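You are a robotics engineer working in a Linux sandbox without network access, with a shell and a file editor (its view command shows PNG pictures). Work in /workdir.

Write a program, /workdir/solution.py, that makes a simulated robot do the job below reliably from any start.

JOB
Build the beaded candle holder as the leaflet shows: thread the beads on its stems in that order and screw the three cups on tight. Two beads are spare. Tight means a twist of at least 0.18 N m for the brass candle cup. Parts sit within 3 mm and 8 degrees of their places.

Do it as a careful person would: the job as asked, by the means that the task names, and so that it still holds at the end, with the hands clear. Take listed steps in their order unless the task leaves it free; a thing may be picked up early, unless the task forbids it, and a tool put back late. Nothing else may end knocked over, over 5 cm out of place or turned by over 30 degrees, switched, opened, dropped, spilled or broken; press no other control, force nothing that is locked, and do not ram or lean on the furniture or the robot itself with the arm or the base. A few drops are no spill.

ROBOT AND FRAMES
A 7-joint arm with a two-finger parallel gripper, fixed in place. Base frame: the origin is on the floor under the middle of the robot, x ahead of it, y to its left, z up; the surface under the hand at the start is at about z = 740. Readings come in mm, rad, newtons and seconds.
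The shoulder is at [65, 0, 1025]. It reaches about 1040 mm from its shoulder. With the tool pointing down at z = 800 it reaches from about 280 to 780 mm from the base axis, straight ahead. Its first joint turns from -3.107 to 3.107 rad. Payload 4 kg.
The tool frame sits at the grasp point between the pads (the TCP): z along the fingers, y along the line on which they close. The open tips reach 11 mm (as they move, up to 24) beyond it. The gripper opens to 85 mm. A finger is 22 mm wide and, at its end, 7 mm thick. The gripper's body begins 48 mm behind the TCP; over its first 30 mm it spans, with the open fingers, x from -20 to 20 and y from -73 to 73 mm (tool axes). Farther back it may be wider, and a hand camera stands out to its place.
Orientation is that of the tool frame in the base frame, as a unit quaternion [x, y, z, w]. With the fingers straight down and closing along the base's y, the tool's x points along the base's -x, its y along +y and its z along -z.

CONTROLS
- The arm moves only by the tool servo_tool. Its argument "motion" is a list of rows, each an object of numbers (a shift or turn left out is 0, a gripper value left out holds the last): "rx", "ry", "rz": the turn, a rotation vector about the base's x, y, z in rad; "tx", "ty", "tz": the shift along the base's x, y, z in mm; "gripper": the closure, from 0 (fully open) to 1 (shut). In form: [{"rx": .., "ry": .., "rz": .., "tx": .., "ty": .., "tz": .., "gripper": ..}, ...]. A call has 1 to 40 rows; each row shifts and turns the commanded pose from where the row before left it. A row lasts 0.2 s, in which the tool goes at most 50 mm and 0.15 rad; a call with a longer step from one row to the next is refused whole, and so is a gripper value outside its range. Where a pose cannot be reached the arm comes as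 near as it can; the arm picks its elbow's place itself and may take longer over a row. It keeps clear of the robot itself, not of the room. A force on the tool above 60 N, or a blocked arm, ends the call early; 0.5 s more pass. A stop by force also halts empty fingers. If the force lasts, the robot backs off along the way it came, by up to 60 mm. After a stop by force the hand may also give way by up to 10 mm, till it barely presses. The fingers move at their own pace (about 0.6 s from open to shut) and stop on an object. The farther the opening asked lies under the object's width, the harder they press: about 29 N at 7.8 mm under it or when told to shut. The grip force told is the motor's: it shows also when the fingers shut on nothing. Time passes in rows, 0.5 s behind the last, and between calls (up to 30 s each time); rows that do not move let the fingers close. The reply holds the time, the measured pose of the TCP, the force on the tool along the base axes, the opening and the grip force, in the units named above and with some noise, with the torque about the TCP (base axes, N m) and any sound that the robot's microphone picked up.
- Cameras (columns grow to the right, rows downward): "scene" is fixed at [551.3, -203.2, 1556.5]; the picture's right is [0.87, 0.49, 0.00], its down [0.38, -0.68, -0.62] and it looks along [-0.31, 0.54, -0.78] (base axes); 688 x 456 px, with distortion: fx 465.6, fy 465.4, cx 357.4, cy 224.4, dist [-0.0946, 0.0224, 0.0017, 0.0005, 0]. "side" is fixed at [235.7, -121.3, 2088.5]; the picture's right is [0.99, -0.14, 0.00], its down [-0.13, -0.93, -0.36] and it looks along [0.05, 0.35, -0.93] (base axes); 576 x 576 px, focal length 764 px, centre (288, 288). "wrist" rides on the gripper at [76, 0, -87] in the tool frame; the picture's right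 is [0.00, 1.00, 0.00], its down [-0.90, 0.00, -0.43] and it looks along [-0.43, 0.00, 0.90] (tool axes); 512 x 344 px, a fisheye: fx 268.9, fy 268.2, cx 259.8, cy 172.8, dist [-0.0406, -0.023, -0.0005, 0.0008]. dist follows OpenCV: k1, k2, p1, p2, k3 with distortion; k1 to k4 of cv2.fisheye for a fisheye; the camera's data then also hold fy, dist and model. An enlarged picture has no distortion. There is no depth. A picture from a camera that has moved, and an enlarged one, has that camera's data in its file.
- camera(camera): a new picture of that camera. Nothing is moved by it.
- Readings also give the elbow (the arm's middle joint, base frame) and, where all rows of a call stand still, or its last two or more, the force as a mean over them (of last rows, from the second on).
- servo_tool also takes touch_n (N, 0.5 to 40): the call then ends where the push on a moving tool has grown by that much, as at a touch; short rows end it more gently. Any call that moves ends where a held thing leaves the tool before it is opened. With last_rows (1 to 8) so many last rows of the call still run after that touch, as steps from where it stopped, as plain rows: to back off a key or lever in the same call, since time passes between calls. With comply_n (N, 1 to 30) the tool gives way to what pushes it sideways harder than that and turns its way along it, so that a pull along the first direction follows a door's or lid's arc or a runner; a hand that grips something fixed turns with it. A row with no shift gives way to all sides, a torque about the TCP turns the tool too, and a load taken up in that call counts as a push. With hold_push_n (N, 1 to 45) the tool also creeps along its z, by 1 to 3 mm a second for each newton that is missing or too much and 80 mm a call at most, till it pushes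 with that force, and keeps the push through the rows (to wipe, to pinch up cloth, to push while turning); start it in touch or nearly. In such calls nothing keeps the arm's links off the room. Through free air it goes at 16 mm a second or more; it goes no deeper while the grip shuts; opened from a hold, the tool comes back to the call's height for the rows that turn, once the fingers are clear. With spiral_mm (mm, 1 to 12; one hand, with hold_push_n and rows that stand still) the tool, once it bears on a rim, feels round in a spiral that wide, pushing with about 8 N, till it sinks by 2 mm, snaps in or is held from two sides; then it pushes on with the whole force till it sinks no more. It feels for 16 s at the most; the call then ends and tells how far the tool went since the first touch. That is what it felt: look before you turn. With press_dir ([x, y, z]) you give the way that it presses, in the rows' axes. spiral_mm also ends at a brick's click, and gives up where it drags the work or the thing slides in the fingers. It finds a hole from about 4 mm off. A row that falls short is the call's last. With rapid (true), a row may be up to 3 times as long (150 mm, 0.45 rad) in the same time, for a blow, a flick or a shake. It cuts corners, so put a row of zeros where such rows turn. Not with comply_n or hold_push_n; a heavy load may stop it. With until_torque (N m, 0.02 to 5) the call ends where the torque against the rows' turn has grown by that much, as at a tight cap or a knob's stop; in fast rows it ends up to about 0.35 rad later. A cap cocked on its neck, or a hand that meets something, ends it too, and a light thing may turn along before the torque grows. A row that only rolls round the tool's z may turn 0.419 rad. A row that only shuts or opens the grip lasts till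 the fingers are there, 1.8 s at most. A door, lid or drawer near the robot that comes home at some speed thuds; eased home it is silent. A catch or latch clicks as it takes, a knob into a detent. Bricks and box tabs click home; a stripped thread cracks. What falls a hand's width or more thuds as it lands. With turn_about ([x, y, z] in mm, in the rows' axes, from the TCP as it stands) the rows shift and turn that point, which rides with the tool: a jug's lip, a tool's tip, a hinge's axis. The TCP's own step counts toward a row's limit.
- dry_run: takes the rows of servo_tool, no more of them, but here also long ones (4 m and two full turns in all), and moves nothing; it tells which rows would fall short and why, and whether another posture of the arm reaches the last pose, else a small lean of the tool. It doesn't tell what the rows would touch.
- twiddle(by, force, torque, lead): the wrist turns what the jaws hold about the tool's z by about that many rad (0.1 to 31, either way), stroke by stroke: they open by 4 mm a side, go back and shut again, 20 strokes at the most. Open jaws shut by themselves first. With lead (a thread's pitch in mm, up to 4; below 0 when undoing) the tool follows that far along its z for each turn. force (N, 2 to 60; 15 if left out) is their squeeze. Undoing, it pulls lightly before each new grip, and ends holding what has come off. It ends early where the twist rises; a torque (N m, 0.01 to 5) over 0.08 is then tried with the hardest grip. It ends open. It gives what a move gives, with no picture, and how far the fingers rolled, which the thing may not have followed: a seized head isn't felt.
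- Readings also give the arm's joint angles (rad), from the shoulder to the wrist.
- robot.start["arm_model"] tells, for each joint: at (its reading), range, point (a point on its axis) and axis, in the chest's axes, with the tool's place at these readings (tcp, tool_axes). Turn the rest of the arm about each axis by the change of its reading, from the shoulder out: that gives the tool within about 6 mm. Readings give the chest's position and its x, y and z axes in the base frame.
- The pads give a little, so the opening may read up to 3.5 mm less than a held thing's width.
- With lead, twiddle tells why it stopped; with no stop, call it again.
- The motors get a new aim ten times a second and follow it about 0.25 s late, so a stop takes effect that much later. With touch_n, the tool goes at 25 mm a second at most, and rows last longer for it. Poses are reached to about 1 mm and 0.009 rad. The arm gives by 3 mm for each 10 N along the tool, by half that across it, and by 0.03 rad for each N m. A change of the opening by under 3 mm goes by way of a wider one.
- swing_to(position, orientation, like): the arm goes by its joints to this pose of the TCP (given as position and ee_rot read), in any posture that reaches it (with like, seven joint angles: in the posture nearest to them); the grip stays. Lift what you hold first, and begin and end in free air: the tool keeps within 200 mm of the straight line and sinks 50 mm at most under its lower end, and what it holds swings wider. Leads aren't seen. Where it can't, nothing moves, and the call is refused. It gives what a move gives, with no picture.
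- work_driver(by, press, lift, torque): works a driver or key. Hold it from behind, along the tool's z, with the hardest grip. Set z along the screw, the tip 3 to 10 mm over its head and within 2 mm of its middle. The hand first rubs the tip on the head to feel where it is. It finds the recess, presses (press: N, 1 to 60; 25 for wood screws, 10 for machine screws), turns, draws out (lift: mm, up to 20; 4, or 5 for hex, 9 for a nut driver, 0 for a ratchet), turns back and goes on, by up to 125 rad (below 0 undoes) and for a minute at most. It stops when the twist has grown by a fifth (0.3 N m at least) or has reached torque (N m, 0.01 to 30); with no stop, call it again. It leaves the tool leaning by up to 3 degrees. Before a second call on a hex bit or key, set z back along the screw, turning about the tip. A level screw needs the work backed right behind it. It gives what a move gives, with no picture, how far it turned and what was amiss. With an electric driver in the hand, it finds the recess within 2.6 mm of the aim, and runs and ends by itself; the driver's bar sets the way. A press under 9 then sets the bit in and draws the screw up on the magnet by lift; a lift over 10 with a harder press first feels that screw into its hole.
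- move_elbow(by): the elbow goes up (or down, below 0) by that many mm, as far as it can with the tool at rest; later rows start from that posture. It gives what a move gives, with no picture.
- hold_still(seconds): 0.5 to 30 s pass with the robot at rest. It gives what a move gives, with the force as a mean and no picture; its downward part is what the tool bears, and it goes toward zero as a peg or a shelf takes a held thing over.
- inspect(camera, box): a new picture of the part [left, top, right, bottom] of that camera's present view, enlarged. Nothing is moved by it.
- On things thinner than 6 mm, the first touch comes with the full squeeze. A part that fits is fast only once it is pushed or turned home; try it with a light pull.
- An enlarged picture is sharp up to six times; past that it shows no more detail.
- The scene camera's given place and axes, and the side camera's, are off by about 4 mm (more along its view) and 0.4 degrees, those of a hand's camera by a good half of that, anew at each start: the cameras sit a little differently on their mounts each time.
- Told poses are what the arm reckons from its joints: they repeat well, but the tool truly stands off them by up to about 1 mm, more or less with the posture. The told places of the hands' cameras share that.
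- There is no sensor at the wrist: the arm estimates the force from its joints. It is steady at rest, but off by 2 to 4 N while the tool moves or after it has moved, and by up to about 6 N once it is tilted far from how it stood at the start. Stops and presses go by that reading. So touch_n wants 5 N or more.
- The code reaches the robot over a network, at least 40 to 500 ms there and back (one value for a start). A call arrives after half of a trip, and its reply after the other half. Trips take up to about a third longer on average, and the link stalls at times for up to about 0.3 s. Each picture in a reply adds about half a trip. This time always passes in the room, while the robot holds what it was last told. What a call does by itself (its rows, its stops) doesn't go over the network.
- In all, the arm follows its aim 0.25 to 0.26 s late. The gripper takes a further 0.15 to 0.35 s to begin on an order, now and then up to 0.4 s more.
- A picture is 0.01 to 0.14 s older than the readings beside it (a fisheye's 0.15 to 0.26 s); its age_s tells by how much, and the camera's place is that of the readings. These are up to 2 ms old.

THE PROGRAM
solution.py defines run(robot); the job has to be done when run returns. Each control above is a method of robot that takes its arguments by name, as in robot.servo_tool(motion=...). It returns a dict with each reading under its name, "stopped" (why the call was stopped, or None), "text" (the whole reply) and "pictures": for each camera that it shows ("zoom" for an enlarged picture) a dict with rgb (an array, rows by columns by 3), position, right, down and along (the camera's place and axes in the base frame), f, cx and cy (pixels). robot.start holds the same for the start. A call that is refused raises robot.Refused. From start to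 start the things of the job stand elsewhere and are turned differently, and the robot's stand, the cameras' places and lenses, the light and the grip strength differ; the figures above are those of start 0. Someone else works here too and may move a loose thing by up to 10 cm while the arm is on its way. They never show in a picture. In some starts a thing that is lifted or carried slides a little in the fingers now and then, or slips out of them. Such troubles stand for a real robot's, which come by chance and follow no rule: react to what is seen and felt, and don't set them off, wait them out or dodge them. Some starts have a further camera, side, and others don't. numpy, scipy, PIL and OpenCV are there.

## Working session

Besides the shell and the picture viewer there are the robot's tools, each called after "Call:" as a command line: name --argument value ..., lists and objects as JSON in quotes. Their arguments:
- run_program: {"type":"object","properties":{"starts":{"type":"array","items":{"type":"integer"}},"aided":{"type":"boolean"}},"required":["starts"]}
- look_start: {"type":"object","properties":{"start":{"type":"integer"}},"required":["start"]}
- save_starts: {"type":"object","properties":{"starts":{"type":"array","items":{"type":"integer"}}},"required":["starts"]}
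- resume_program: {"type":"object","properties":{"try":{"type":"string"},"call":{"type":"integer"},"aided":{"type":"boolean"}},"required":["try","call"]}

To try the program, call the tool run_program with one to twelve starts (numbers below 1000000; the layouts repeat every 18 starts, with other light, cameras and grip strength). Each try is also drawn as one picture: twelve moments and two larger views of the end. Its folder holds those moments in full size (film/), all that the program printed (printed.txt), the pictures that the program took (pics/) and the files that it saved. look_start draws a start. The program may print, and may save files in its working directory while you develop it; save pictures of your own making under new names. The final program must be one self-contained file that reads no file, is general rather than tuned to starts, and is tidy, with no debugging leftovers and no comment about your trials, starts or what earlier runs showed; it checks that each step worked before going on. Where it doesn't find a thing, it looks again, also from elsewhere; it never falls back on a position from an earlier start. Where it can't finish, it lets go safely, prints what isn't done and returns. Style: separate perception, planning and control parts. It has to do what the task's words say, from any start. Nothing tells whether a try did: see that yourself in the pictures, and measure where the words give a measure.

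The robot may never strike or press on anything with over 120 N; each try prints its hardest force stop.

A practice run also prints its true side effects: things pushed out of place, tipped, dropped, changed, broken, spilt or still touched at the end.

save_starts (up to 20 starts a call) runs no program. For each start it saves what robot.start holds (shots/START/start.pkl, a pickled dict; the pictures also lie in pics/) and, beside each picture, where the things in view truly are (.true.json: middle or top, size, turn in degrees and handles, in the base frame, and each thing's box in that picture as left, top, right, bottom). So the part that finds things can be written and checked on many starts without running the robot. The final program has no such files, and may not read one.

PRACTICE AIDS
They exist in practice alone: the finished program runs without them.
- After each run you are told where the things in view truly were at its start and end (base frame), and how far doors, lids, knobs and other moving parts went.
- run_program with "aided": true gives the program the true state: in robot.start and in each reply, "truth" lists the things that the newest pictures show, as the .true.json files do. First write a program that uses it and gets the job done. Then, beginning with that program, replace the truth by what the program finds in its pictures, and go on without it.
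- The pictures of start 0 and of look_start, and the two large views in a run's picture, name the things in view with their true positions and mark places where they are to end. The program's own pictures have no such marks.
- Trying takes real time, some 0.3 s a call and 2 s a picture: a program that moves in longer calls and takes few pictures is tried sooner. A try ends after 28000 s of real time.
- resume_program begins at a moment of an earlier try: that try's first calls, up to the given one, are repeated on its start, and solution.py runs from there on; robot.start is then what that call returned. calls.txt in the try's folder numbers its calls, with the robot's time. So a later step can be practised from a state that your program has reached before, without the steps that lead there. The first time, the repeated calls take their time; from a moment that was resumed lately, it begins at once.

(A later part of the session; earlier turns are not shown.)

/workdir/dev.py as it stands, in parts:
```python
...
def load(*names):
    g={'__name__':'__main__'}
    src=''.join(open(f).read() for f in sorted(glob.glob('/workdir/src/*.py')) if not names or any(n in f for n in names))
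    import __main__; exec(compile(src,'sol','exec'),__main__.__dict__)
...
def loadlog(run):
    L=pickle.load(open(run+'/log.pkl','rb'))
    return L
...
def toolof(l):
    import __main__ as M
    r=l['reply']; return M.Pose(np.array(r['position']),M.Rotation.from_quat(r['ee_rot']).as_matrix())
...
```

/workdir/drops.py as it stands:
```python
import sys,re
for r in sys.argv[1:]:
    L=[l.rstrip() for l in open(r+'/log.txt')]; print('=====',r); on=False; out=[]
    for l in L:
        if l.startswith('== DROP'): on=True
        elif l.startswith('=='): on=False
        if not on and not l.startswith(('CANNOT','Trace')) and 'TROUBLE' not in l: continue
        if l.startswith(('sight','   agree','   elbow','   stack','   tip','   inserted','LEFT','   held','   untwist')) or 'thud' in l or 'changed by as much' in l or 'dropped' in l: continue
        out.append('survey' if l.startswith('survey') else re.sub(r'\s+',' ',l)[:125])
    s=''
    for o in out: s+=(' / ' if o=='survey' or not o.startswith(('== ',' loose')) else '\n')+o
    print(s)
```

Call:
run_program --starts '[18,19,20,21,23,25]'

```text
start 18: the program ran to its end; ended at 1464 s after 737 calls; force stops 0; side effects: none; picture: runs/049_start18/film.png
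truly, at the start (base frame, mm): orange bicone bead middle [281.0, 344.0, 751.0], turned 22.0 degrees; white disc bead middle [232.0, 678.0, 750.0], turned 116.0 degrees; blue round bead middle [125.0, 379.0, 751.0], turned 150.0 degrees; teal wheel bead middle [-65.0, 660.0, 748.0], turned -27.0 degrees; red barrel bead middle [287.0, 253.0, 754.0], turned -98.0 degrees; black drum bead middle [54.0, 724.0, 755.0], turned 71.0 degrees; white disc bead middle [623.0, 233.0, 745.0], turned 174.0 degrees; red barrel bead middle [138.0, 439.0, 754.0], turned 135.0 degrees; teal wheel bead middle [576.0, 138.0, 748.0], turned 131.0 degrees; orange bicone bead middle [198.0, 396.0, 751.0], turned 176.0 degrees; blue round bead middle [179.0, 700.0, 756.0], turned -155.0 degrees; orange bicone bead middle [468.0, 473.0, 751.0], turned -136.0 degrees; white disc bead middle [386.0, 144.0, 745.0], turned -176.0 degrees; blue round bead middle [448.0, 254.0, 756.0], turned -29.0 degrees; teal wheel bead middle [470.0, 105.0, 748.0], turned -137.0 degrees; red barrel bead middle [246.0, 453.0, 754.0], turned -145.0 degrees
truly, at the end (base frame, mm): orange bicone bead middle [237.0, 569.0, 781.0], turned 15.0 degrees; white disc bead middle [358.0, 449.0, 798.0], turned 57.0 degrees; blue round bead middle [237.0, 570.0, 814.0], turned 126.0 degrees; teal wheel bead middle [297.0, 510.0, 836.0], turned -87.0 degrees; red barrel bead middle [237.0, 569.0, 856.0], turned -100.0 degrees; black drum bead middle [297.0, 509.0, 780.0], turned 31.0 degrees; white disc bead middle [237.0, 569.0, 798.0], turned -149.0 degrees; red barrel bead middle [297.0, 509.0, 814.0], turned 90.0 degrees; teal wheel bead middle [237.0, 570.0, 834.0], turned 162.0 degrees; orange bicone bead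 middle [357.0, 449.0, 781.0], turned 150.0 degrees; blue round bead middle [358.0, 449.0, 814.0], turned 171.0 degrees; orange bicone bead middle [297.0, 509.0, 855.0], turned -136.0 degrees; white disc bead middle [297.0, 509.0, 795.0], turned -90.0 degrees; blue round bead middle [264.0, 560.0, 777.0], turned -4.0 degrees; teal wheel bead middle [358.0, 449.0, 834.0], turned -105.0 degrees; red barrel bead middle [358.0, 449.0, 856.0], turned -148.0 degrees

start 19: the program ran to its end; ended at 1810 s after 952 calls; force stops 0; side effects: none; picture: runs/049_start19/film.png
truly, at the start (base frame, mm): orange bicone bead middle [581.0, 437.0, 751.0], turned 37.0 degrees; white disc bead middle [278.0, 640.0, 745.0], turned 53.0 degrees; blue round bead middle [140.0, 601.0, 756.0], turned 101.0 degrees; teal wheel bead middle [311.0, 598.0, 748.0], turned 147.0 degrees; red barrel bead middle [688.0, 273.0, 754.0], turned -98.0 degrees; black drum bead middle [-20.0, 700.0, 750.0], turned 137.0 degrees; white disc bead middle [414.0, 509.0, 745.0], turned -37.0 degrees; red barrel bead middle [94.0, 459.0, 754.0], turned -171.0 degrees; teal wheel bead middle [364.0, 263.0, 748.0], turned 164.0 degrees; orange bicone bead middle [320.0, 305.0, 751.0], turned 132.0 degrees; blue round bead middle [37.0, 483.0, 751.0], turned 165.0 degrees; orange bicone bead middle [560.0, 184.0, 756.0], turned 4.0 degrees; white disc bead middle [674.0, 360.0, 745.0], turned -108.0 degrees; blue round bead middle [204.0, 319.0, 751.0], turned 138.0 degrees; teal wheel bead middle [396.0, 129.0, 748.0], turned 64.0 degrees; red barrel bead middle [686.0, 144.0, 754.0], turned 87.0 degrees
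truly, at the end (base frame, mm): orange bicone bead middle [308.0, 498.0, 781.0], turned 27.0 degrees; white disc bead middle [368.0, 439.0, 795.0], turned 167.0 degrees; blue round bead middle [307.0, 498.0, 814.0], turned 55.0 degrees; teal wheel bead middle [428.0, 378.0, 834.0], turned 129.0 degrees; red barrel bead middle [427.0, 379.0, 856.0], turned -134.0 degrees; black drum bead middle [367.0, 439.0, 780.0], turned 96.0 degrees; white disc bead middle [427.0, 379.0, 798.0], turned -15.0 degrees; red barrel bead middle [307.0, 499.0, 856.0], turned 144.0 degrees; teal wheel bead middle [368.0, 439.0, 836.0], turned 79.0 degrees; orange bicone bead middle [367.0, 439.0, 855.0], turned 87.0 degrees; blue round bead middle [428.0, 378.0, 814.0], turned 99.0 degrees; orange bicone bead middle [427.0, 379.0, 781.0], turned 30.0 degrees; white disc bead middle [308.0, 498.0, 798.0], turned -96.0 degrees; blue round bead middle [367.0, 438.0, 878.0], turned -176.0 degrees; teal wheel bead middle [307.0, 499.0, 834.0], turned 94.0 degrees; red barrel bead middle [368.0, 438.0, 814.0], turned 128.0 degrees

start 20: the program ran to its end; ended at 1651 s after 866 calls; force stops 0; side effects: none; picture: runs/049_start20/film.png
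truly, at the start (base frame, mm): orange bicone bead middle [676.0, 90.0, 751.0], turned -148.0 degrees; white disc bead middle [459.0, 177.0, 745.0], turned 18.0 degrees; blue round bead middle [649.0, 421.0, 751.0], turned -137.0 degrees; teal wheel bead middle [449.0, 640.0, 748.0], turned 12.0 degrees; red barrel bead middle [592.0, -41.0, 759.0], turned 10.0 degrees; black drum bead middle [481.0, 504.0, 755.0], turned -168.0 degrees; white disc bead middle [707.0, -167.0, 745.0], turned -128.0 degrees; red barrel bead middle [492.0, 552.0, 759.0], turned 61.0 degrees; teal wheel bead middle [379.0, 57.0, 748.0], turned -93.0 degrees; orange bicone bead middle [431.0, 486.0, 756.0], turned 122.0 degrees; blue round bead middle [378.0, 316.0, 751.0], turned 114.0 degrees; orange bicone bead middle [608.0, 24.0, 756.0], turned 134.0 degrees; white disc bead middle [510.0, 28.0, 749.0], turned -160.0 degrees; blue round bead middle [439.0, 115.0, 751.0], turned 120.0 degrees; teal wheel bead middle [483.0, -233.0, 748.0], turned -26.0 degrees; red barrel bead middle [456.0, 274.0, 754.0], turned 157.0 degrees
truly, at the end (base frame, mm): orange bicone bead middle [571.0, 285.0, 781.0], turned -170.0 degrees; white disc bead middle [570.0, 201.0, 795.0], turned 11.0 degrees; blue round bead middle [570.0, 200.0, 878.0], turned -168.0 degrees; teal wheel bead middle [571.0, 200.0, 836.0], turned -34.0 degrees; red barrel bead middle [571.0, 200.0, 814.0], turned 11.0 degrees; black drum bead middle [570.0, 200.0, 780.0], turned 146.0 degrees; white disc bead middle [570.0, 116.0, 798.0], turned 121.0 degrees; red barrel bead middle [571.0, 285.0, 856.0], turned 13.0 degrees; teal wheel bead middle [570.0, 115.0, 834.0], turned -123.0 degrees; orange bicone bead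 middle [571.0, 115.0, 781.0], turned 51.0 degrees; blue round bead middle [570.0, 285.0, 814.0], turned 68.0 degrees; orange bicone bead middle [571.0, 200.0, 855.0], turned 166.0 degrees; white disc bead middle [570.0, 285.0, 798.0], turned -70.0 degrees; blue round bead middle [570.0, 115.0, 814.0], turned 99.0 degrees; teal wheel bead middle [570.0, 285.0, 834.0], turned 4.0 degrees; red barrel bead middle [571.0, 115.0, 856.0], turned 110.0 degrees

start 21: the program ran to its end; ended at 947 s after 569 calls; force stops 0; side effects: none; picture: runs/049_start21/film.png
truly, at the start (base frame, mm): orange bicone bead middle [480.0, 211.0, 751.0], turned 18.0 degrees; white disc bead middle [682.0, 388.0, 745.0], turned -64.0 degrees; blue round bead middle [378.0, 663.0, 751.0], turned 83.0 degrees; teal wheel bead middle [425.0, 436.0, 748.0], turned 171.0 degrees; red barrel bead middle [656.0, 266.0, 754.0], turned -45.0 degrees; black drum bead middle [361.0, 375.0, 750.0], turned 69.0 degrees; white disc bead middle [368.0, 101.0, 745.0], turned -43.0 degrees; red barrel bead middle [494.0, 499.0, 754.0], turned 121.0 degrees; teal wheel bead middle [747.0, -16.0, 748.0], turned 135.0 degrees; orange bicone bead middle [388.0, 268.0, 751.0], turned -3.0 degrees; blue round bead middle [662.0, 689.0, 751.0], turned 26.0 degrees; orange bicone bead middle [648.0, 213.0, 751.0], turned -74.0 degrees; white disc bead middle [523.0, -22.0, 750.0], turned 76.0 degrees; blue round bead middle [661.0, 68.0, 751.0], turned 132.0 degrees; teal wheel bead middle [524.0, 155.0, 753.0], turned -24.0 degrees; red barrel bead middle [477.0, 99.0, 759.0], turned -76.0 degrees
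truly, at the end (base frame, mm): orange bicone bead middle [571.0, 265.0, 781.0], turned -52.0 degrees; white disc bead middle [570.0, 435.0, 798.0], turned -99.0 degrees; blue round bead middle [745.0, 145.0, 753.0], turned -122.0 degrees; teal wheel bead middle [570.0, 350.0, 836.0], turned 134.0 degrees; red barrel bead middle [570.0, 350.0, 814.0], turned -65.0 degrees; black drum bead middle [570.0, 350.0, 780.0], turned 38.0 degrees; white disc bead middle [570.0, 265.0, 798.0], turned -52.0 degrees; red barrel bead middle [570.0, 435.0, 856.0], turned 91.0 degrees; teal wheel bead middle [570.0, 435.0, 834.0], turned 135.0 degrees; orange bicone bead middle [570.0, 435.0, 781.0], turned -54.0 degrees; blue round bead middle [570.0, 265.0, 814.0], turned -21.0 degrees; orange bicone bead middle [648.0, 213.0, 751.0], turned -74.0 degrees; white disc bead middle [569.0, 350.0, 795.0], turned 53.0 degrees; blue round bead middle [570.0, 435.0, 814.0], turned 101.0 degrees; teal wheel bead middle [570.0, 265.0, 834.0], turned -38.0 degrees; red barrel bead middle [583.0, 326.0, 777.0], turned 36.0 degrees

start 23: the program ran to its end; ended at 1143 s after 677 calls; force stops 0; side effects: candle barrel0 on the floor; candle ball2 on the floor; picture: runs/049_start23/film.png
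truly, at the start (base frame, mm): orange bicone bead middle [622.0, 393.0, 751.0], turned 11.0 degrees; white disc bead middle [187.0, 756.0, 745.0], turned -29.0 degrees; blue round bead middle [291.0, 372.0, 751.0], turned -147.0 degrees; teal wheel bead middle [175.0, 565.0, 753.0], turned -159.0 degrees; red barrel bead middle [372.0, 144.0, 754.0], turned 155.0 degrees; black drum bead middle [50.0, 454.0, 750.0], turned -151.0 degrees; white disc bead middle [511.0, 247.0, 750.0], turned -55.0 degrees; red barrel bead middle [23.0, 531.0, 751.0], turned 124.0 degrees; teal wheel bead middle [726.0, 300.0, 748.0], turned -104.0 degrees; orange bicone bead middle [-4.0, 644.0, 751.0], turned -4.0 degrees; blue round bead middle [105.0, 629.0, 756.0], turned 81.0 degrees; orange bicone bead middle [666.0, 103.0, 751.0], turned 12.0 degrees; white disc bead middle [489.0, 69.0, 748.0], turned -59.0 degrees; blue round bead middle [517.0, 399.0, 751.0], turned -49.0 degrees; teal wheel bead middle [630.0, 291.0, 748.0], turned 55.0 degrees; red barrel bead middle [327.0, 181.0, 754.0], turned 174.0 degrees
truly, at the end (base frame, mm): orange bicone bead middle [622.0, 393.0, 751.0], turned 11.0 degrees; white disc bead middle [428.0, 379.0, 798.0], turned -54.0 degrees; blue round bead middle [428.0, 378.0, 814.0], turned 169.0 degrees; teal wheel bead middle [368.0, 438.0, 836.0], turned -61.0 degrees; red barrel bead middle [450.0, 610.0, 15.0], turned -87.0 degrees; black drum bead middle [368.0, 438.0, 780.0], turned 131.0 degrees; white disc bead middle [368.0, 438.0, 795.0], turned 16.0 degrees; red barrel bead middle [368.0, 439.0, 814.0], turned 102.0 degrees; teal wheel bead middle [428.0, 379.0, 834.0], turned -89.0 degrees; orange bicone bead middle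 [428.0, 379.0, 781.0], turned -54.0 degrees; blue round bead middle [308.0, 498.0, 814.0], turned 33.0 degrees; orange bicone bead middle [308.0, 498.0, 781.0], turned 30.0 degrees; white disc bead middle [308.0, 498.0, 798.0], turned -131.0 degrees; blue round bead middle [113.0, 319.0, 15.0], turned -92.0 degrees; teal wheel bead middle [308.0, 498.0, 834.0], turned 24.0 degrees; red barrel bead middle [308.0, 499.0, 856.0], turned -170.0 degrees

start 25: the program ran to its end; ended at 1769 s after 1112 calls; force stops 0; side effects: candle bicone2 is still touched; picture: runs/049_start25/film.png
truly, at the start (base frame, mm): orange bicone bead middle [554.0, 500.0, 751.0], turned 56.0 degrees; white disc bead middle [448.0, 634.0, 745.0], turned -120.0 degrees; blue round bead middle [48.0, 649.0, 751.0], turned -43.0 degrees; teal wheel bead middle [11.0, 777.0, 748.0], turned 100.0 degrees; red barrel bead middle [388.0, 414.0, 754.0], turned 10.0 degrees; black drum bead middle [88.0, 574.0, 750.0], turned -114.0 degrees; white disc bead middle [530.0, 138.0, 745.0], turned 49.0 degrees; red barrel bead middle [78.0, 722.0, 759.0], turned -131.0 degrees; teal wheel bead middle [348.0, 347.0, 748.0], turned -36.0 degrees; orange bicone bead middle [104.0, 779.0, 756.0], turned 4.0 degrees; blue round bead middle [254.0, 577.0, 751.0], turned 172.0 degrees; orange bicone bead middle [786.0, 326.0, 751.0], turned 61.0 degrees; white disc bead middle [478.0, 374.0, 750.0], turned -133.0 degrees; blue round bead middle [693.0, 402.0, 751.0], turned -7.0 degrees; teal wheel bead middle [603.0, 202.0, 751.0], turned 125.0 degrees; red barrel bead middle [318.0, 386.0, 754.0], turned 147.0 degrees
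truly, at the end (base frame, mm): orange bicone bead middle [343.0, 605.0, 781.0], turned 58.0 degrees; white disc bead middle [403.0, 545.0, 795.0], turned -136.0 degrees; blue round bead middle [344.0, 605.0, 814.0], turned -86.0 degrees; teal wheel bead middle [403.0, 544.0, 836.0], turned 57.0 degrees; red barrel bead middle [463.0, 484.0, 856.0], turned 14.0 degrees; black drum bead middle [403.0, 545.0, 780.0], turned -161.0 degrees; white disc bead middle [343.0, 604.0, 798.0], turned 79.0 degrees; red barrel bead middle [403.0, 545.0, 814.0], turned -165.0 degrees; teal wheel bead middle [463.0, 484.0, 834.0], turned -98.0 degrees; orange bicone bead middle [463.0, 484.0, 781.0], turned -16.0 degrees; blue round bead middle [464.0, 484.0, 814.0], turned 148.0 degrees; orange bicone bead middle [363.0, 301.0, 1042.0], turned 54.0 degrees; white disc bead middle [464.0, 484.0, 798.0], turned 156.0 degrees; blue round bead middle [693.0, 402.0, 751.0], turned -7.0 degrees; teal wheel bead middle [343.0, 604.0, 834.0], turned -174.0 degrees; red barrel bead middle [343.0, 605.0, 856.0], turned 130.0 degrees
```

```bash
cd /workdir; python3 drops.py runs/049_start18 runs/049_start21 runs/049_start25 | cut -c1-900
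```

```text
===== runs/049_start18

== DROP white [-73.93 -20.97 200.10] t 202.9 call 112 / stems [ -0.05 -0.11 146.67] 0.04 [1, 0, 2] /  settled white 0 None t 260.0
 loose white [623.57 233.13 745.57] tilt 0 sup 0.79 hole 0.77 share 1.00 height 0.5 floor 740 /  grasp cost 0.4 tilt 0 swivel -7 /  grip 29.9 24.7 [ 0.60 0.13 -0.02] /  settled white 0 2.0920485242655373 t 296.3 /  TROUBLE the white part is no longer where it was
== DROP white [-15.16 1.00 221.80] t 418.2 call 230 / stems [ 0.13 0.16 146.67] 0.04 [1, 0, 2] /  settled white 1 None t 472.0
 loose white [278.79 532.54 772.33] tilt 0 sup 0.83 hole 0.75 share 1.00 height 1.3 floor 766 /  push white [-30.35 3.54 31.00] [ -0.00 -69.00 0.00] tilt 45 call 265
 loose white [281.31 536.20 772.26] tilt 1 sup 0.80 hole 0.75 share 1.00 height 1.1 floor 766 /  push white [-30.98 7.47 31.00] [ -0.00 -69.00 0.00] tilt 45 call 274 /  visit failed /  visit failed /  visit failed /  visit failed /  visit failed /  visit failed /  visit failed /  visit failed /  visit failed /  visit failed /  visit failed /  visit failed /  visit failed /  visit failed /  visit failed /  visit failed /  visit failed /  visit failed /  visit failed /  visit failed / survey
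 loose white [282.10 539.00 773.26] tilt 0 sup 0.82 hole 0.62 share 1.00 height 2.2 floor 766 /  push white [-32.15 9.55 31.00] [-0.00 32.00 0.00] tilt 45 call 332
 loose white [288.42 543.09 771.90] tilt 0 sup 0.86 hole 0.75 share 1.00 height 0.8 floor 766 /  push white [-30.94 17.66 31.00] [-0.00 19.00 0.00] tilt 45 call 344 /  pushed [-0.80 1.35 0.47] None
 loose white [297.58 553.47 771.67] tilt 0 sup 0.85 hole 0.77 share 1.00 height 0.6 floor 766 /  grasp cost 9.8 tilt 12 swivel -22 /  grip 29.9 25.6 [-0.10 1.21 -1.07] /  settled white 1 3.4560216915559825 t 738.4
== DROP blue [-58.07 -10.58 200.50] t 758.4 call 380 / stems [ -0.15 -0.16 146.67] 0.05 [1, 0, 2] /  settled blue 0 None t 815.2
 loose blue [125.59 378.92 753.06] tilt 0 sup 0.79 hole 0.72 share 1.00 height 1.5 floor 740 /  grasp cost 0.4 tilt 0 swivel -5 /  grip 26.4 24.1 [ 0.02 -0.07 -0.53] /  settled blue 0 2.1670413102241257 t 850.3
== DROP red [ 92.43 -36.01 199.30] t 1068.8 call 549 / stems [ -0.09 -0.02 146.67] -0.01 [1, 0, 2] /  settled red 2 None t 1119.9
 loose red [342.09 421.81 781.62] tilt 2 sup 0.65 hole 0.79 share 1.00 height 1.3 floor 766 /  grasp cost 8.8 tilt 10 swivel 19 /  grip 22.4 25.1 [-0.34 0.06 0.06] /  settled red 2 0.371290455028756 t 1152.5 /  TROUBLE no blue part is in sight and within reach / CANNOT GO ON no blue part is in sight and within reach
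===== runs/049_start21

== DROP white [-107.55 5.71 204.70] t 171.6 call 111 / stems [ -0.04 0.04 146.67] -0.04 [1, 0, 2] /  settled white 0 None t 214.7
 loose white [682.04 388.03 746.04] tilt 0 sup 0.82 hole 0.80 share 1.00 height 1.0 floor 740 /  grasp cost 1.2 tilt 6 swivel -2 /  grip 30.0 40.7 [-0.38 1.00 -0.41] /  settled white 0 2.4249577143436873 t 243.1
== DROP white [ -5.33 -36.86 218.50] t 290.0 call 188 / stems [ -0.03 0.10 146.67] 0.16 [1, 0, 2] /  settled white 1 None t 336.7
 loose white [532.73 355.33 772.12] tilt 0 sup 0.81 hole 0.79 share 1.00 height 1.1 floor 766
 loose white [533.72 355.04 772.23] tilt 0 sup 0.64 hole 0.78 share 1.00 height 1.2 floor 766 /  grasp cost 8.6 tilt 6 swivel -37 /  grip 29.5 40.7 [-0.71 -0.04 -0.01] /  settled white 1 2.8214641254313646 t 370.9
== DROP blue [-61.30 6.85 199.70] t 387.8 call 251 / stems [ 0.16 -0.00 146.67] -0.15 [1, 0, 2] /  settled blue 0 None t 431.2
 loose blue [661.36 68.68 753.53] tilt 1 sup 0.84 hole 0.70 share 1.00 height 1.9 floor 740 /  grasp cost 1.9 tilt 6 swivel 24 /  grip 26.4 41.4 [ 0.70 0.05 -0.15] /  settled blue 0 1.8138819419877859 t 461.5
== DROP red [ 14.37 -0.40 223.50] t 511.5 call 330 / stems [ -0.13 -0.31 146.67] 0.10 [1, 0, 2] /  settled red 1 None t 556.2
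 loose red [655.61 266.34 755.02] tilt 0 sup 0.85 hole 0.80 share 1.00 height 1.0 floor 740 /  grasp cost 0.3 tilt 0 swivel 6 /  grip 22.3 40.8 [-0.56 0.01 0.55] /  settled red 1 1.498001894016907 t 585.9 /  TROUBLE no red part is in sight and within reach / CANNOT GO ON no red part is in sight and within reach
===== runs/049_start25

== DROP teal [ 31.63 -23.97 224.10] t 426.5 call 261 / stems [ 0.04 -0.05 146.67] -0.00 [1, 0, 2] /  settled teal 1 None t 472.3 / survey /  suspect teal [399.50 513.09 774.00] 2.50
 loose teal [398.81 516.37 773.47] tilt 3 sup 0.70 hole 0.85 share 1.00 height -1.1 floor 766
 loose teal [398.34 515.22 776.20] tilt 1 sup 0.77 hole 0.72 share 1.00 height 2.0 floor 766 /  grasp cost 16.1 tilt 55 swivel 3 /  grip 29.6 34.6 [-0.69 -0.27 -0.39] /  settled teal 1 3.59403417556916 t 557.5
== DROP red [ 69.62 -14.10 203.70] t 631.9 call 377 / stems [ -0.22 0.00 146.67] 0.12 [1, 0, 2] /  settled red 2 None t 676.4
 loose red [378.42 467.46 751.55] tilt 86 sup 0.89 hole 0.00 share 1.00 height 0.2 floor 740
 loose red [378.22 467.35 751.64] tilt 85 sup 0.87 hole 0.00 share 1.00 height 0.2 floor 740 /  grasp cost 20.1 tilt 30 swivel -28 /  grip 22.6 35.4 [-0.23 -0.06 0.53] /  put down [ 0.48 0.79 -0.57]
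 loose red [139.69 571.47 754.93] tilt 0 sup 0.83 hole 0.77 share 1.00 height 0.9 floor 740 /  grasp cost 1.1 tilt 0 swivel -7 /  grip 22.2 34.5 [ 0.24 -0.36 -1.65] /  settled red 2 1.3054045260295375 t 742.0
== DROP orange [ 18.09 -28.21 216.60] t 760.9 call 458 / stems [ -0.15 0.14 146.67] -0.12 [1, 0, 2] /  settled orange 1 None t 809.0 /  TROUBLE the orange part is no longer where it was / survey /  suspect orange [380.08 521.32 777.50] 2.96
 loose orange [382.58 524.68 780.82] tilt 49 sup 0.74 hole 0.00 share 1.00 height 2.1 floor 766
 loose orange [382.41 524.48 779.40] tilt 49 sup 0.86 hole 0.00 share 1.00 height 0.7 floor 766 /  grasp cost 43.7 tilt 30 swivel -29 /  grip 25.7 34.6 [0.76 0.29 0.29] / survey /  TROUBLE there is no room to put the part down / survey /  TROUBLE there is no room to put the part down / survey /  TROUBLE there is no room to put the part down / survey /  TROUBLE there is no room to put the part down / survey /  TROUBLE there is no room to put the part down / survey /  TROUBLE there is no room to put the part down / survey /  TROUBLE there is no room to put the part down / survey /  TROUBLE there is no room to put the part down / survey /  TROUBLE there is no room to put the part down / survey /  TROUBLE there is no room to put the part down / survey /  TROUBLE there is no room to put the part down / survey /  TROUBLE there is no room to put the part down / survey /  TROUBLE there is no roo
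```

```bash
cd /workdir && grep -n -A14 "push white" runs/049_start18/log.txt | cut -c1-220 | head -60; echo; tail -60 runs/049_start18/log.txt | cut -c1-200 | grep -v "^survey"; echo; tail -45 runs/049_start21/log.txt | cut -c1-200 | grep -v "^survey"
```

```text
118:   push white [-30.35   3.54  31.00] [ -0.00 -69.00   0.00] tilt 45 call 265
119-   [266 servo_tool t=494.6] stopped in row 13: the force on the tool changed by as much as was asked; the commanded pose now lies on the row's line, as far along as the tool got | None | [273.1, 527.7, 795.3] [-1.3, 
120-   elbow 97
121-   loose white [281.31 536.20 772.26] tilt 1 sup 0.80 hole 0.75 share 1.00 height 1.1 floor 766
122:   push white [-30.98   7.47  31.00] [ -0.00 -69.00   0.00] tilt 45 call 274
123-   [275 servo_tool t=526.4] stopped in row 12: the force on the tool changed by as much as was asked; the commanded pose now lies on the row's line, as far along as the tool got | None | [274.6, 528.3, 794.9] [-1.7, 
124-   elbow 103
125-   visit failed
126-   visit failed
127-   visit failed
128-   elbow 252
129-   elbow 275
130-   elbow 169
131-   elbow 169
132-   visit failed
133-   visit failed
134-   visit failed
135-   visit failed
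136-   visit failed
--
158:   push white [-32.15   9.55  31.00] [-0.00 32.00  0.00] tilt 45 call 332
159-   [334 servo_tool t=646.5] stopped in row 7: the force on the tool changed by as much as was asked; the commanded pose now lies on the row's line, as far along as the tool got | None | [263.9, 520.4, 791.7] [-2.5, -
160-   pushed [-14.01 -14.06   0.67] stopped in row 7: the force on the tool changed by as much as was asked; the commanded pose now lies on the row's line, as far along as the tool got
161-   elbow 94
162-   loose white [288.42 543.09 771.90] tilt 0 sup 0.86 hole 0.75 share 1.00 height 0.8 floor 766
163-   elbow 100
164:   push white [-30.94  17.66  31.00] [-0.00 19.00  0.00] tilt 45 call 344
165-   pushed [-0.80  1.35  0.47] None
166-   elbow 64
167-   loose white [297.58 553.47 771.67] tilt 0 sup 0.85 hole 0.77 share 1.00 height 0.6 floor 766
168-   grasp cost 9.8 tilt 12 swivel -22
169-   grip 29.9 25.6 [-0.10  1.21 -1.07]
170-   held [ 0.45  0.46 21.42] [-0.20  0.00 -0.98] moved 0.5 0deg sup 0.85 hole 0.83 share 0.86
171-   held [ 0.50  0.47 21.46] [-0.20  0.00 -0.98] moved 0.1 0deg sup 0.82 hole 0.78 share 0.88
172-   tip [-0.21  0.25  0.00] sup 0.63 share 1.00 tilt 12 depth 52
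173-   held [ 0.31  0.33 21.36] [-0.20  0.00 -0.98] moved 0.3 0deg sup 0.71 hole 0.37 share 0.88
174-   inserted depth 51.8 of 52.0 [-0.17  0.48] lean 0.2 [-1.5, -0.4, 0.3]
175-   stack white [ 0.04 -0.06  3.46] along -0.1 sup 0.70 hole 0.33
176-  settled white 1 3.4560216915559825 t 738.4
177-== blue 0 call 369
178-   loose blue [448.63 254.02 758.11] tilt 1 sup 0.78 hole 0.71 share 1.00 height 6.5 floor 740

   grip 22.8 25.3 [-0.45  0.13  0.26]
   held [ 0.18  0.67 15.56] [ 0.36 -0.00 -0.93] moved 0.7 1deg sup 0.82 hole 0.74 share 0.90
   held [ 0.15  0.33 15.27] [ 0.35 -0.00 -0.94] moved 0.4 1deg sup 0.80 hole 0.64 share 0.86
   tip [-0.60 -0.16  0.00] sup 0.75 share 1.00 tilt 21 depth 36
== DROP red [ 92.43 -36.01 199.30] t 1068.8 call 549
   [550 servo_tool t=1070.4] None | thud | [337.8, 418.2, 939.2] [-2.4, 0.4, -0.3] 60.0 
  TROUBLE dropped
sight 1 0 0 0 [-0.35  0.07  0.00] 0.74
sight 1 -50 0 0 [-0.26 -0.04  0.00] 0.77
sight 0 0 0 0 [-0.10 -0.20  0.00] 0.62
sight 0 -50 0 0 [ 0.02 -0.33  0.00] 0.67
sight 2 0 0 0 [0.12 0.29 0.00] 0.75
sight 2 -50 0 0 [ 1.17 -0.03  0.00] 0.67
stems [ -0.09  -0.02 146.67] -0.01 [1, 0, 2]
  settled red 2 None t 1119.9
   loose red [342.09 421.81 781.62] tilt 2 sup 0.65 hole 0.79 share 1.00 height 1.3 floor 766
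   grasp cost 8.8 tilt 10 swivel 19
   grip 22.4 25.1 [-0.34  0.06  0.06]
   held [-0.05  0.42 14.12] [ 0.18 -0.00 -0.98] moved 0.5 0deg sup 0.74 hole 0.75 share 0.80
   held [ 0.39  0.72 14.07] [ 0.18 -0.01 -0.98] moved 0.5 0deg sup 0.78 hole 0.66 share 0.83
   tip [-0.23 -0.10  0.00] sup 0.70 share 1.00 tilt 10 depth 36
   held [ 0.75  0.58 13.13] [ 0.17 -0.01 -0.98] moved 1.0 0deg sup 0.80 hole 0.57 share 0.78
   inserted depth 35.7 of 36.0 [-0.11  0.02] lean 0.3 [-2.3, 1.7, 0.2]
   stack red [ 0.54 -0.12  0.37] along 0.9 sup 0.79 hole 0.64
  settled red 2 0.371290455028756 t 1152.5
== orange 1 call 598
   loose orange [468.65 472.53 751.72] tilt 0 sup 0.86 hole 0.00 share 1.00 height 0.2 floor 740
   grasp cost 0.3 tilt 3 swivel -4
   grip 27.2 24.8 [ 0.15  0.37 -0.01]
   held [-0.07  0.62 14.30] [ 0.06 -0.04 -1.00] moved 0.7 2deg sup 0.85 hole 0.00 share 0.96
   held [-0.16  0.63 14.11] [ 0.06 -0.04 -1.00] moved 0.2 0deg sup 0.84 hole 0.00 share 0.96
   tip [-0.25 -0.07  0.00] sup 0.75 share 1.00 tilt 4 depth 52
   held [-0.08  0.34 14.10] [ 0.06 -0.04 -1.00] moved 0.3 0deg sup 0.77 hole 0.00 share 0.95
   inserted depth 51.3 of 52.0 [-0.59  0.28] lean 0.1 [-0.8, -1.2, 0.6]
   stack orange [0.18 0.11 0.56] along 0.7 sup 0.73 hole 0.00
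  settled orange 1 0.5574340010248771 t 1184.0
== blue 1 call 616
   loose blue [249.94 541.92 783.00] tilt 2 sup 0.68 hole 0.47 share 1.00 height 5.3 floor 766
   elbow 241
   push blue [-56.64 -11.42  37.50] [ -0.00 -69.00   0.00] tilt 54 call 621
   [622 servo_tool t=1207.4] stopped in row 10: the force on the tool changed by as much as was asked; the commanded pose now lies on the row's line, as far along as the tool got | None | [236.2, 526.
   elbow 70
   loose blue [260.62 551.34 783.08] tilt 2 sup 0.78 hole 0.48 share 1.00 height 5.4 floor 766
   elbow 38
   push blue [-55.76   2.78  37.50] [-0.00 19.00  0.00] tilt 45 call 631
   pushed [-0.24 -0.18 -0.43] None
   loose blue [264.45 560.64 783.48] tilt 1 sup 0.78 hole 0.51 share 1.00 height 5.8 floor 766
   loose blue [264.48 560.76 783.46] tilt 1 sup 0.79 hole 0.51 share 1.00 height 5.8 floor 766
   elbow 26
   elbow 27
   suspect blue [267.98 561.04 777.50] 3.18
   loose blue [264.44 560.89 783.43] tilt 1 sup 0.78 hole 0.49 share 1.00 height 5.8 floor 766
   loose blue [264.25 560.73 783.00] tilt 1 sup 0.78 hole 0.49 share 1.00 height 5.4 floor 766
   loose blue [264.20 560.51 783.50] tilt 1 sup 0.78 hole 0.50 share 1.00 height 5.9 floor 766
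  TROUBLE no blue part is in sight and within reach
CANNOT GO ON no blue part is in sight and within reach
LEFT ['the left stem lacks: cup', 'the middle stem lacks: blue, cup', 'the right stem lacks: cup'] parts [('cup', array([ 51.80, 518.61, 760.50])), ('green', array([103.82, 603.99, 753.00])), ('pink',

   stack teal [0.21 0.30 1.61] along 1.3 sup 0.70 hole 0.61
  settled teal 2 1.6097892438393389 t 642.5
== teal 1 call 415
   loose teal [425.64 435.56 749.31] tilt 1 sup 0.85 hole 0.84 share 1.00 height 1.2 floor 740
   grasp cost 0.2 tilt 0 swivel -5
   grip 29.5 40.5 [ 0.53 -0.10 -0.42]
   held [-0.09 -0.49 16.35] [-0.02  0.00 -1.00] moved 0.8 1deg sup 0.82 hole 0.86 share 0.92
   held [-0.32 -0.37 16.60] [-0.02  0.00 -1.00] moved 0.4 0deg sup 0.84 hole 0.87 share 0.92
   tip [ 0.00  0.03 -0.00] sup 0.71 share 1.00 tilt 1 depth 52
   held [ 0.08  0.07 16.27] [-0.02 -0.00 -1.00] moved 0.7 0deg sup 0.73 hole 0.42 share 0.90
   inserted depth 51.8 of 52.0 [ 0.55 -0.30] lean 0.4 [1.2, 1.1, -0.1]
   stack teal [ 0.50 -0.39  0.25] along 2.3 sup 0.67 hole 0.57
  settled teal 1 0.24799142247111883 t 668.5
== red 0 call 433
   loose red [494.11 499.37 754.83] tilt 0 sup 0.82 hole 0.85 share 1.00 height 0.8 floor 740
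   grasp cost 1.0 tilt 3 swivel -19
   grip 22.8 40.8 [ 0.36 -0.67  0.36]
   held [ 0.42 -0.09 12.23] [ 0.06 -0.01 -1.00] moved 0.6 0deg sup 0.83 hole 0.69 share 0.80
   held [ 0.29 -0.08 12.30] [ 0.06 -0.01 -1.00] moved 0.1 0deg sup 0.86 hole 0.74 share 0.80
   tip [ 0.10  0.45 -0.00] sup 0.66 share 1.00 tilt 3 depth 36
   held [ 0.96  0.09 11.96] [ 0.05 -0.01 -1.00] moved 0.8 0deg sup 0.76 hole 0.39 share 0.82
   inserted depth 36.7 of 36.0 [ 0.62 -0.54] lean 0.5 [1.8, -0.4, -0.1]
   stack red [ 0.42 -0.17 -0.33] along 2.0 sup 0.81 hole 0.68
  settled red 0 -0.32591683356517986 t 696.5
== red 2 call 451
   loose red [562.47 319.49 781.86] tilt 86 sup 0.72 hole 0.00 share 1.00 height 4.5 floor 766
   push red [30.51 -8.37 37.35] [ -0.00 -69.00   0.00] tilt 45 call 455
   [456 servo_tool t=714.3] stopped in row 10: the force on the tool changed by as much as was asked; the commanded pose now lies on the row's line, as far along as the tool got | None | [548.7, 305.0
   elbow 34
   loose red [571.86 322.50 781.52] tilt 86 sup 0.68 hole 0.00 share 1.00 height 4.2 floor 766
   elbow 95
   loose red [571.33 323.71 781.81] tilt 86 sup 0.69 hole 0.00 share 1.00 height 4.5 floor 766
   elbow 30
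   loose red [571.16 323.60 782.56] tilt 86 sup 0.66 hole 0.00 share 1.00 height 5.2 floor 766
   elbow 119
   push red [26.53  0.21 37.34] [-0.00 19.00  0.00] tilt 48 call 531
   pushed [ 0.47 -0.16  0.03] None
   loose red [583.65 325.61 782.31] tilt 87 sup 0.77 hole 0.00 share 1.00 height 5.0 floor 766
   loose red [583.60 325.99 781.85] tilt 87 sup 0.76 hole 0.00 share 1.00 height 4.6 floor 766
  TROUBLE no red part is in sight and within reach
CANNOT GO ON no red part is in sight and within reach
LEFT ['the left stem lacks: cup', 'the middle stem lacks: orange, blue, cup', 'the right stem lacks: red, cup'] parts [('pink', array([581.47, 687.50, 749.50])), ('green', array([457.51, 557.03, 753.0
```

```bash
cd /workdir && grep -n -B3 -A8 "grasp cost 43.7" runs/049_start25/log.txt | cut -c1-200; python3 drops.py runs/049_start19 runs/049_start20 runs/049_start23 | cut -c1-700
```

```text
246-   suspect orange [380.08 521.32 777.50] 2.96
247-   loose orange [382.58 524.68 780.82] tilt 49 sup 0.74 hole 0.00 share 1.00 height 2.1 floor 766
248-   loose orange [382.41 524.48 779.40] tilt 49 sup 0.86 hole 0.00 share 1.00 height 0.7 floor 766
249:   grasp cost 43.7 tilt 30 swivel -29
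250-   grip 25.7 34.6 [0.76 0.29 0.29]
251-   held [-0.23  0.84 16.27] [ 0.19 -0.69 -0.70] moved 1.6 4deg sup 0.83 hole 0.00 share 0.95
252-survey [('blue', np.float64(7.6)), ('cup', np.float64(2.8)), ('cup', np.float64(7.5)), ('cup', np.float64(9.0)), ('green', np.float64(11.6)), ('pink', np.float64(5.6)), ('white', np.float64(0.3))]
253-  TROUBLE there is no room to put the part down
254-survey [('blue', np.float64(9.2)), ('cup', np.float64(3.4)), ('cup', np.float64(9.1)), ('cup', np.float64(11.3)), ('green', np.float64(14.1)), ('orange', np.float64(0.1)), ('pink', np.float64(6.4)
255-  TROUBLE there is no room to put the part down
256-   elbow 39
257-   elbow 27
===== runs/049_start19

== DROP white [-71.89 -37.97 193.60] t 191.6 call 111 / stems [ -0.17 -0.01 146.67] -0.01 [1, 0, 2] /  settled white 0 None t 245.4
 loose white [675.28 360.14 747.14] tilt 0 sup 0.74 hole 0.65 share 1.00 height 2.1 floor 740 /  grasp cost 0.5 tilt 3 swivel -0 /  grip 30.0 37.4 [-0.03 0.85 0.11] /  settled white 0 2.8178774796435073 t 279.8
== DROP white [ 67.51 -13.39 199.10] t 298.7 call 171 / stems [ -0.34 0.03 146.67] -0.25 [1, 0, 2] /  settled white 2 None t 348.0
 loose white [266.03 442.93 747.24] tilt 0 sup 0.75 hole 0.64 share 1.00 height 2.1 floor 740 /  grasp cost 5.4 tilt 6 swivel -35 /  grip 29.7 38.0 [ 0.09 0.39 -0.21] /  settled white 2 2.0983788120106763 t 380.8
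== DROP teal [ 10.85 -28.24 227.80] t 585.2 call 343 / stems [ 0.48 -0.04 146.67] 0.31 [1, 0, 2] /  settled teal 1 None t 633.0 / survey
 loose teal [386.34 194.19 750.92] tilt 17 sup 0.79 hole 0.84 share 1.00 height 0.2 floor 740 /  grasp cost 2.7 tilt 5 swivel 0 /  grip 29.7 37.9 [ 0.53 -0.57 0.10] /  settled teal 1 1.3744362050527708 t 708.0
== DROP red [102.11 5.75 201.60] t 754.4 call 448 / stems [ -0.19 0.09 146.67] 0.12 [1, 0, 2] /  settled red 2 None t 802.7
 loose red [702.82 234.27 755.67] tilt 0 sup 0.82 hole 0.70 share 1.00 height 1.6 floor 740 /  grasp cost 0.1 tilt 0 swivel -5 /  grip 22.7 38.0 [-0.51 -0.08 -0.15] /  settled red 2 0.876734107997664 t 830.7
== DROP cup [-83.87 2.68 215.30] t 905.8 call 544 / stems [ -0.26 -0.19 150.00] -0.13 [1, 2] /  settled cup 0 None t 972.0
 loose cup [495.46 28.15 759.77] tilt 0 sup 0.77 hole 0.00 share 1.00 height 0.7 floor 740 /  grasp cost 0.1 tilt 0 swivel -4 /  grip 26.7 38.2 [-0.31 0.36 -1.56] /  [596 twiddle t=1035.7] None | None | [307.2, 498.4, 922.4] [-1.2, -2.5, 0.3] 41.3 7.854 /  settled cup 0 1.987873936973139 t 1044.1 /  [605 twiddle t=1100.4] None | None | [307.1, 499.0, 899.0] [-0.3, -1.5, 1.0] 67.2 12.566 /  [607 twiddle t=1136.1] the twist at the wrist rose to the torque asked for | None | [307.7, 498.9, 898.5] [-3.4, -2.6, 1.9]  /  wrench 44.8 37.3 idle [-0.01 -0.02 0.11 -0.02 -0.03 0.06 -0.08 0.00 -0.03 -0.01 -0.05 0.09] twists [0.30 0.33 0.34 0.50 0.56 /  twist 0.48 turned 25.1 / stems [ -0.15 0.45 146.67]
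===== runs/049_start20

== DROP white [-80.26 8.50 197.20] t 173.5 call 111 / stems [ 0.03 0.10 146.67] -0.01 [1, 0, 2] /  settled white 0 None t 222.7
 loose white [509.92 26.89 750.74] tilt 20 sup 0.82 hole 0.84 share 1.00 height 1.4 floor 740
 loose white [509.42 26.55 750.87] tilt 21 sup 0.81 hole 0.86 share 1.00 height 1.5 floor 740 /  grasp cost 3.4 tilt 10 swivel -80 /  grip 29.7 27.2 [-1.07 -0.91 -0.46] /  settled white 0 1.8681852093832279 t 261.7
== DROP white [ 92.92 -33.20 196.90] t 278.2 call 175 / stems [ 0.10 -0.00 146.67] -0.01 [1, 0, 2] /  settled white 2 None t 323.8
 loose white [596.15 268.88 772.25] tilt 0 sup 0.87 hole 0.82 share 1.00 height 1.2 floor 766
 loose white [594.75 269.38 772.98] tilt 0 sup 0.69 hole 0.78 share 1.00 height 1.9 floor 766 /  grasp cost 16.0 tilt 10 swivel 94 /  grip 29.9 27.6 [0.86 0.10 0.40] /  settled white 2 1.3227723083793232 t 365.3
== DROP white [ 10.52 -44.78 217.50] t 421.4 call 267 / stems [ -0.03 -0.04 146.67] -0.10 [1, 0, 2] /  settled white 1 None t 468.3 / survey /  suspect white [596.36 101.11 771.00] 1.34
 loose white [574.02 116.19 786.17] tilt 20 sup 0.41 hole 0.41 share 0.92 height 10.9 floor 766
 loose white [596.81 88.62 788.74] tilt 69 sup 0.27 hole 0.59 share 0.99 height 7.6 floor 766 /  suspect white [518.02 184.11 746.50] 1.16
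 loose white [521.08 186.58 756.84] tilt 90 sup 0.83 hole 0.00 share 1.00 height 2.0 floor 740
 loose white [520.35 186.75 756.08] tilt 90 sup 0.82 hole 0.55 share 1.00 height 1.2 floor 740 /  grasp cost 24.1 tilt 40 swivel -23 /  grip 29.7 27.5 [-0.41 0.58 -0.18] /  put down [ 0.71 0.17 -0.66]
 loose white [474.70 313.72 746.30] tilt 0 sup 0.82 hole 0.80 share 1.00 height 1.3 floor 740 /  grasp cost 0.8 tilt 0 swivel 8 /  grip 29.3 28.0 [ 0.36 0.29 -0.52] /  settled white 1 1.9207400927022642 t 583.0 /  TROUBLE the teal part has slipped out
== DROP blue [ -1.36 -35.45 219.90] t 863.3 call 552 / stems [ -0.01 0.10 146.67] 0.04 [1, 0, 2] /  settled blue 1 None t 907.6
 loose blue [500.18 319.34 752.66] tilt 1 sup 0.82 hole 0.82 share 1.00 height 1.1 floor 740 /  grasp cost 1.3 tilt 10 swivel -21 /  grip 26.4 28.4 [ 0.31 -0.24 0.61] /  settled blue 1 0.71110648139852 t 934.0
== DROP cup [ 76.22 -4.85 211.50] t 1152.7 call 676 / stems [ 0.00 0.21 150.00] -0.06 [1, 0] /  settled cup 2 None t 1206.5 /  TROUBLE the cup part is no longer where it was
 loose cup [372.45 481.48 759.70] tilt 0 sup 0.82 hole 0.00 share 1.00 height 0.7 floor 740 /  grasp cost 0.1 tilt 0 swivel 3 /  grip 27.3 27.5 [ 0.30 0.28 -0.16] /  [733 twiddle t=1270.0] None | None | [569.9, 114.5, 914.2] [1.6, 0.4, 0.9] 41.6 7.854 /  settled cup 2 1.9604460132749362 t 1277.2 /  [742 twiddle t=1332.2] None | None | [569.8, 115.3, 899.5] [1.0, -0.8, -1.1] 67.1 12.566 /  [744 twiddle t=1367.5] the twist at the wrist rose to the torque asked for | None | [570.5, 114.9, 899.3] [0.8, 0.1, 0.0] 66 /  wrench 45.1 27.7 idle [ 0.06 -0.08 0.07 0.12 -0.02 0.03 0.05 0.04 -0.16 0.09 -0.08 -0.03] twists [0.35 0.39 0.23 0.42 0.53 0 /  twist 0.53 turned 25.1 / stems [ 0.23 -0.44 146.67] 
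===== runs/049_start23

== DROP white [-90.23 3.44 194.60] t 185.1 call 111 / stems [ 0.08 -0.10 146.67] 0.09 [1, 0, 2] /  settled white 0 None t 235.7
 loose white [490.42 68.69 748.59] tilt 12 sup 0.81 hole 0.79 share 1.00 height 0.9 floor 740 /  grasp cost 2.0 tilt 8 swivel 7 /  grip 29.4 37.4 [ 0.94 0.49 -0.45] /  settled white 0 2.216354386524265 t 269.0 /  TROUBLE the white part is not clearly seen /  TROUBLE the white part is not clearly seen /  TROUBLE the white part is not clearly seen
== DROP blue [ 77.27 -19.07 196.90] t 595.1 call 343 / stems [ -0.09 0.08 146.67] -0.08 [1, 0, 2] /  settled blue 2 None t 640.7
 loose blue [291.53 373.12 753.92] tilt 1 sup 0.82 hole 0.72 share 1.00 height 2.3 floor 740 /  grasp cost 0.9 tilt 0 swivel 32 /  grip 26.4 37.8 [ 0.79 -0.25 -0.53] /  settled blue 2 1.9758632857870846 t 667.9 /  TROUBLE stopped in row 8: the held thing left the tool; the commanded pose is now the measured one
== DROP teal [-95.01 -33.66 203.00] t 748.9 call 440 / stems [ -0.07 0.02 146.67] 0.22 [1, 0, 2] /  settled teal 0 None t 798.1
 loose teal [579.84 331.47 749.43] tilt 1 sup 0.85 hole 0.79 share 1.00 height 1.2 floor 740 /  grasp cost 0.3 tilt 0 swivel -2 /  grip 29.4 37.5 [-0.45 -0.02 -0.22] /  settled teal 0 2.0179019420534177 t 830.8
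== DROP red [-102.41 -14.44 208.00] t 935.6 call 541 / stems [ -0.07 -0.02 146.67] -0.21 [1, 0, 2] /  settled red 0 None t 983.7
 loose red [328.19 181.49 754.76] tilt 0 sup 0.84 hole 0.85 share 1.00 height 0.7 floor 740 /  grasp cost 0.6 tilt 6 swivel -4 /  grip 22.3 37.6 [-0.23 -0.32 -0.38] /  settled red 0 0.2912476787631799 t 1011.3 /  TROUBLE no red part is in sight and within reach / CANNOT GO ON no red part is in sight and within reach
```

```bash
cd /workdir && sed -n '264,300p' runs/049_start18/calls.txt | cut -c1-200; python3 - <<'E'
from dev import *; load()
for l in loadlog('runs/049_start18'):
    if 255<l['n']<335: r=l['reply']; t=toolof(l); print(l['n'],l['cam'],t.p,t.axis,np.array(r['joint angles']),np.array(r['elbow']),r['opening'])
E
```

```text
264 483.1 s servo_tool
265 491.2 s servo_tool
266 494.6 s servo_tool
267 496.6 s servo_tool
268 503.5 s servo_tool
269 505.9 s move_elbow
270 506.2 s camera
271 510.5 s servo_tool
272 510.8 s inspect
273 514.0 s servo_tool
274 523.1 s servo_tool
275 526.4 s servo_tool
276 528.1 s servo_tool
277 534.9 s servo_tool
278 537.4 s move_elbow
279 537.7 s camera
280 542.1 s servo_tool
281 543.1 s servo_tool
282 544.5 s servo_tool
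283 546.5 s servo_tool
284 547.8 s move_elbow
285 548.1 s camera
286 551.2 s servo_tool
287 553.4 s move_elbow
288 553.6 s camera
289 556.8 s servo_tool
290 558.3 s move_elbow
291 558.6 s camera
292 561.7 s servo_tool
293 563.0 s move_elbow
294 563.3 s camera
295 566.4 s servo_tool
296 567.4 s servo_tool
297 568.6 s servo_tool
298 570.4 s servo_tool
299 571.6 s servo_tool
300 573.0 s servo_tool
256 zoom [297.3 509.5 965.6] [ 0.  0. -1.] [ 1.44  0.7   0.6   1.19 -0.38  1.36 -0.78] [ 104.1  270.9 1344. ] 44.0
259 zoom [297.7 509.3 966.3] [ 0.12 -0.12 -0.99] [ 1.51  0.76  0.63  1.1  -0.26  1.44 -1.75] [  83.9  292.9 1325.8] 44.0
261 zoom [297.8 509.5 966.3] [ 0.    0.26 -0.97] [ 1.02  0.51 -0.07  1.48 -0.1   0.93  0.54] [ 172.1  171.9 1392. ] 44.0
263 zoom [251.4 469.1 824.4] [ 0.23  0.56 -0.79] [ 1.16  0.6  -0.03  2.28 -0.05 -0.39  0.06] [ 160.   214.1 1373. ] 44.0
270 wrist [268.9 509.6 949. ] [ 0.07  0.16 -0.99] [ 0.84  0.6  -0.57  1.47 -2.75 -1.01  2.84] [ 222.   170.9 1374. ] 0.0
272 zoom [260.8 490.1 845.3] [ 0.11  0.27 -0.96] [ 0.79  0.67 -0.59  1.82 -2.4  -0.55  2.5 ] [ 246.1  179.  1357.1] 0.0
279 wrist [270.3 512.7 949.6] [ 0.06  0.16 -0.98] [ 0.83  0.61 -0.59  1.45 -2.74 -1.01  2.83] [ 225.9  171.  1370.9] 0.0
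285 wrist [ 37.7 556.2 939.4] [-0.12  0.12 -0.98] [ 0.96  1.28 -1.82  1.39 -1.81 -1.68  3.05] [ 302.1  321.  1149.1] 0.0
288 wrist [199.5 382.6 939.6] [-0.07  0.16 -0.98] [ 0.23  0.83 -1.54  1.9  -2.27 -1.16  3.05] [ 360.    60.1 1313.9] 0.0
291 wrist [356.2 211.6 939.8] [ 0.03  0.17 -0.98] [-0.47  0.76 -1.6   2.02 -2.32 -1.1   3.05] [ 309.8 -139.9 1333.1] 0.0
294 wrist [515.5  47.4 940.2] [ 0.11  0.13 -0.99] [-0.77  0.93 -1.53  1.74 -2.19 -1.27  3.06] [ 292.  -240.7 1281.1] 0.0
308 wrist [192.9 694.4 931.3] [ 0.07  0.37 -0.93] [ 1.15  0.84 -0.52  1.13 -2.62 -0.9   2.83] [ 193.8  279.8 1308.9] 0.0
312 wrist [ 37.8 821.4 911.4] [-0.01  0.58 -0.82] [ 1.42  1.01 -0.47  0.92 -2.53 -0.69  2.82] [ 119.  351. 1250.] 0.0
317 wrist [220.6 530.1 930.6] [-0.18  0.33 -0.93] [ 0.49  1.41 -1.95  1.59 -1.72 -1.55  3.05] [ 432.2  181.9 1098.1] 0.0
324 wrist [316.4 444.6 939.8] [-0.04  0.17 -0.98] [ 0.28  1.09 -1.61  1.55 -2.04 -1.44  3.06] [ 418.    91.7 1226.9] 0.0
327 wrist [404.1 408.8 940. ] [-0.01  0.17 -0.99] [ 0.15  1.16 -1.67  1.48 -1.96 -1.52  3.06] [ 439.9   46.1 1198.9] 0.0
330 zoom [270.6 524.9 913. ] [ 0.03  0.08 -1.  ] [ 0.89  0.72 -0.54  1.35 -2.73 -1.09  2.85] [ 238.1  211.  1342. ] 0.0
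```

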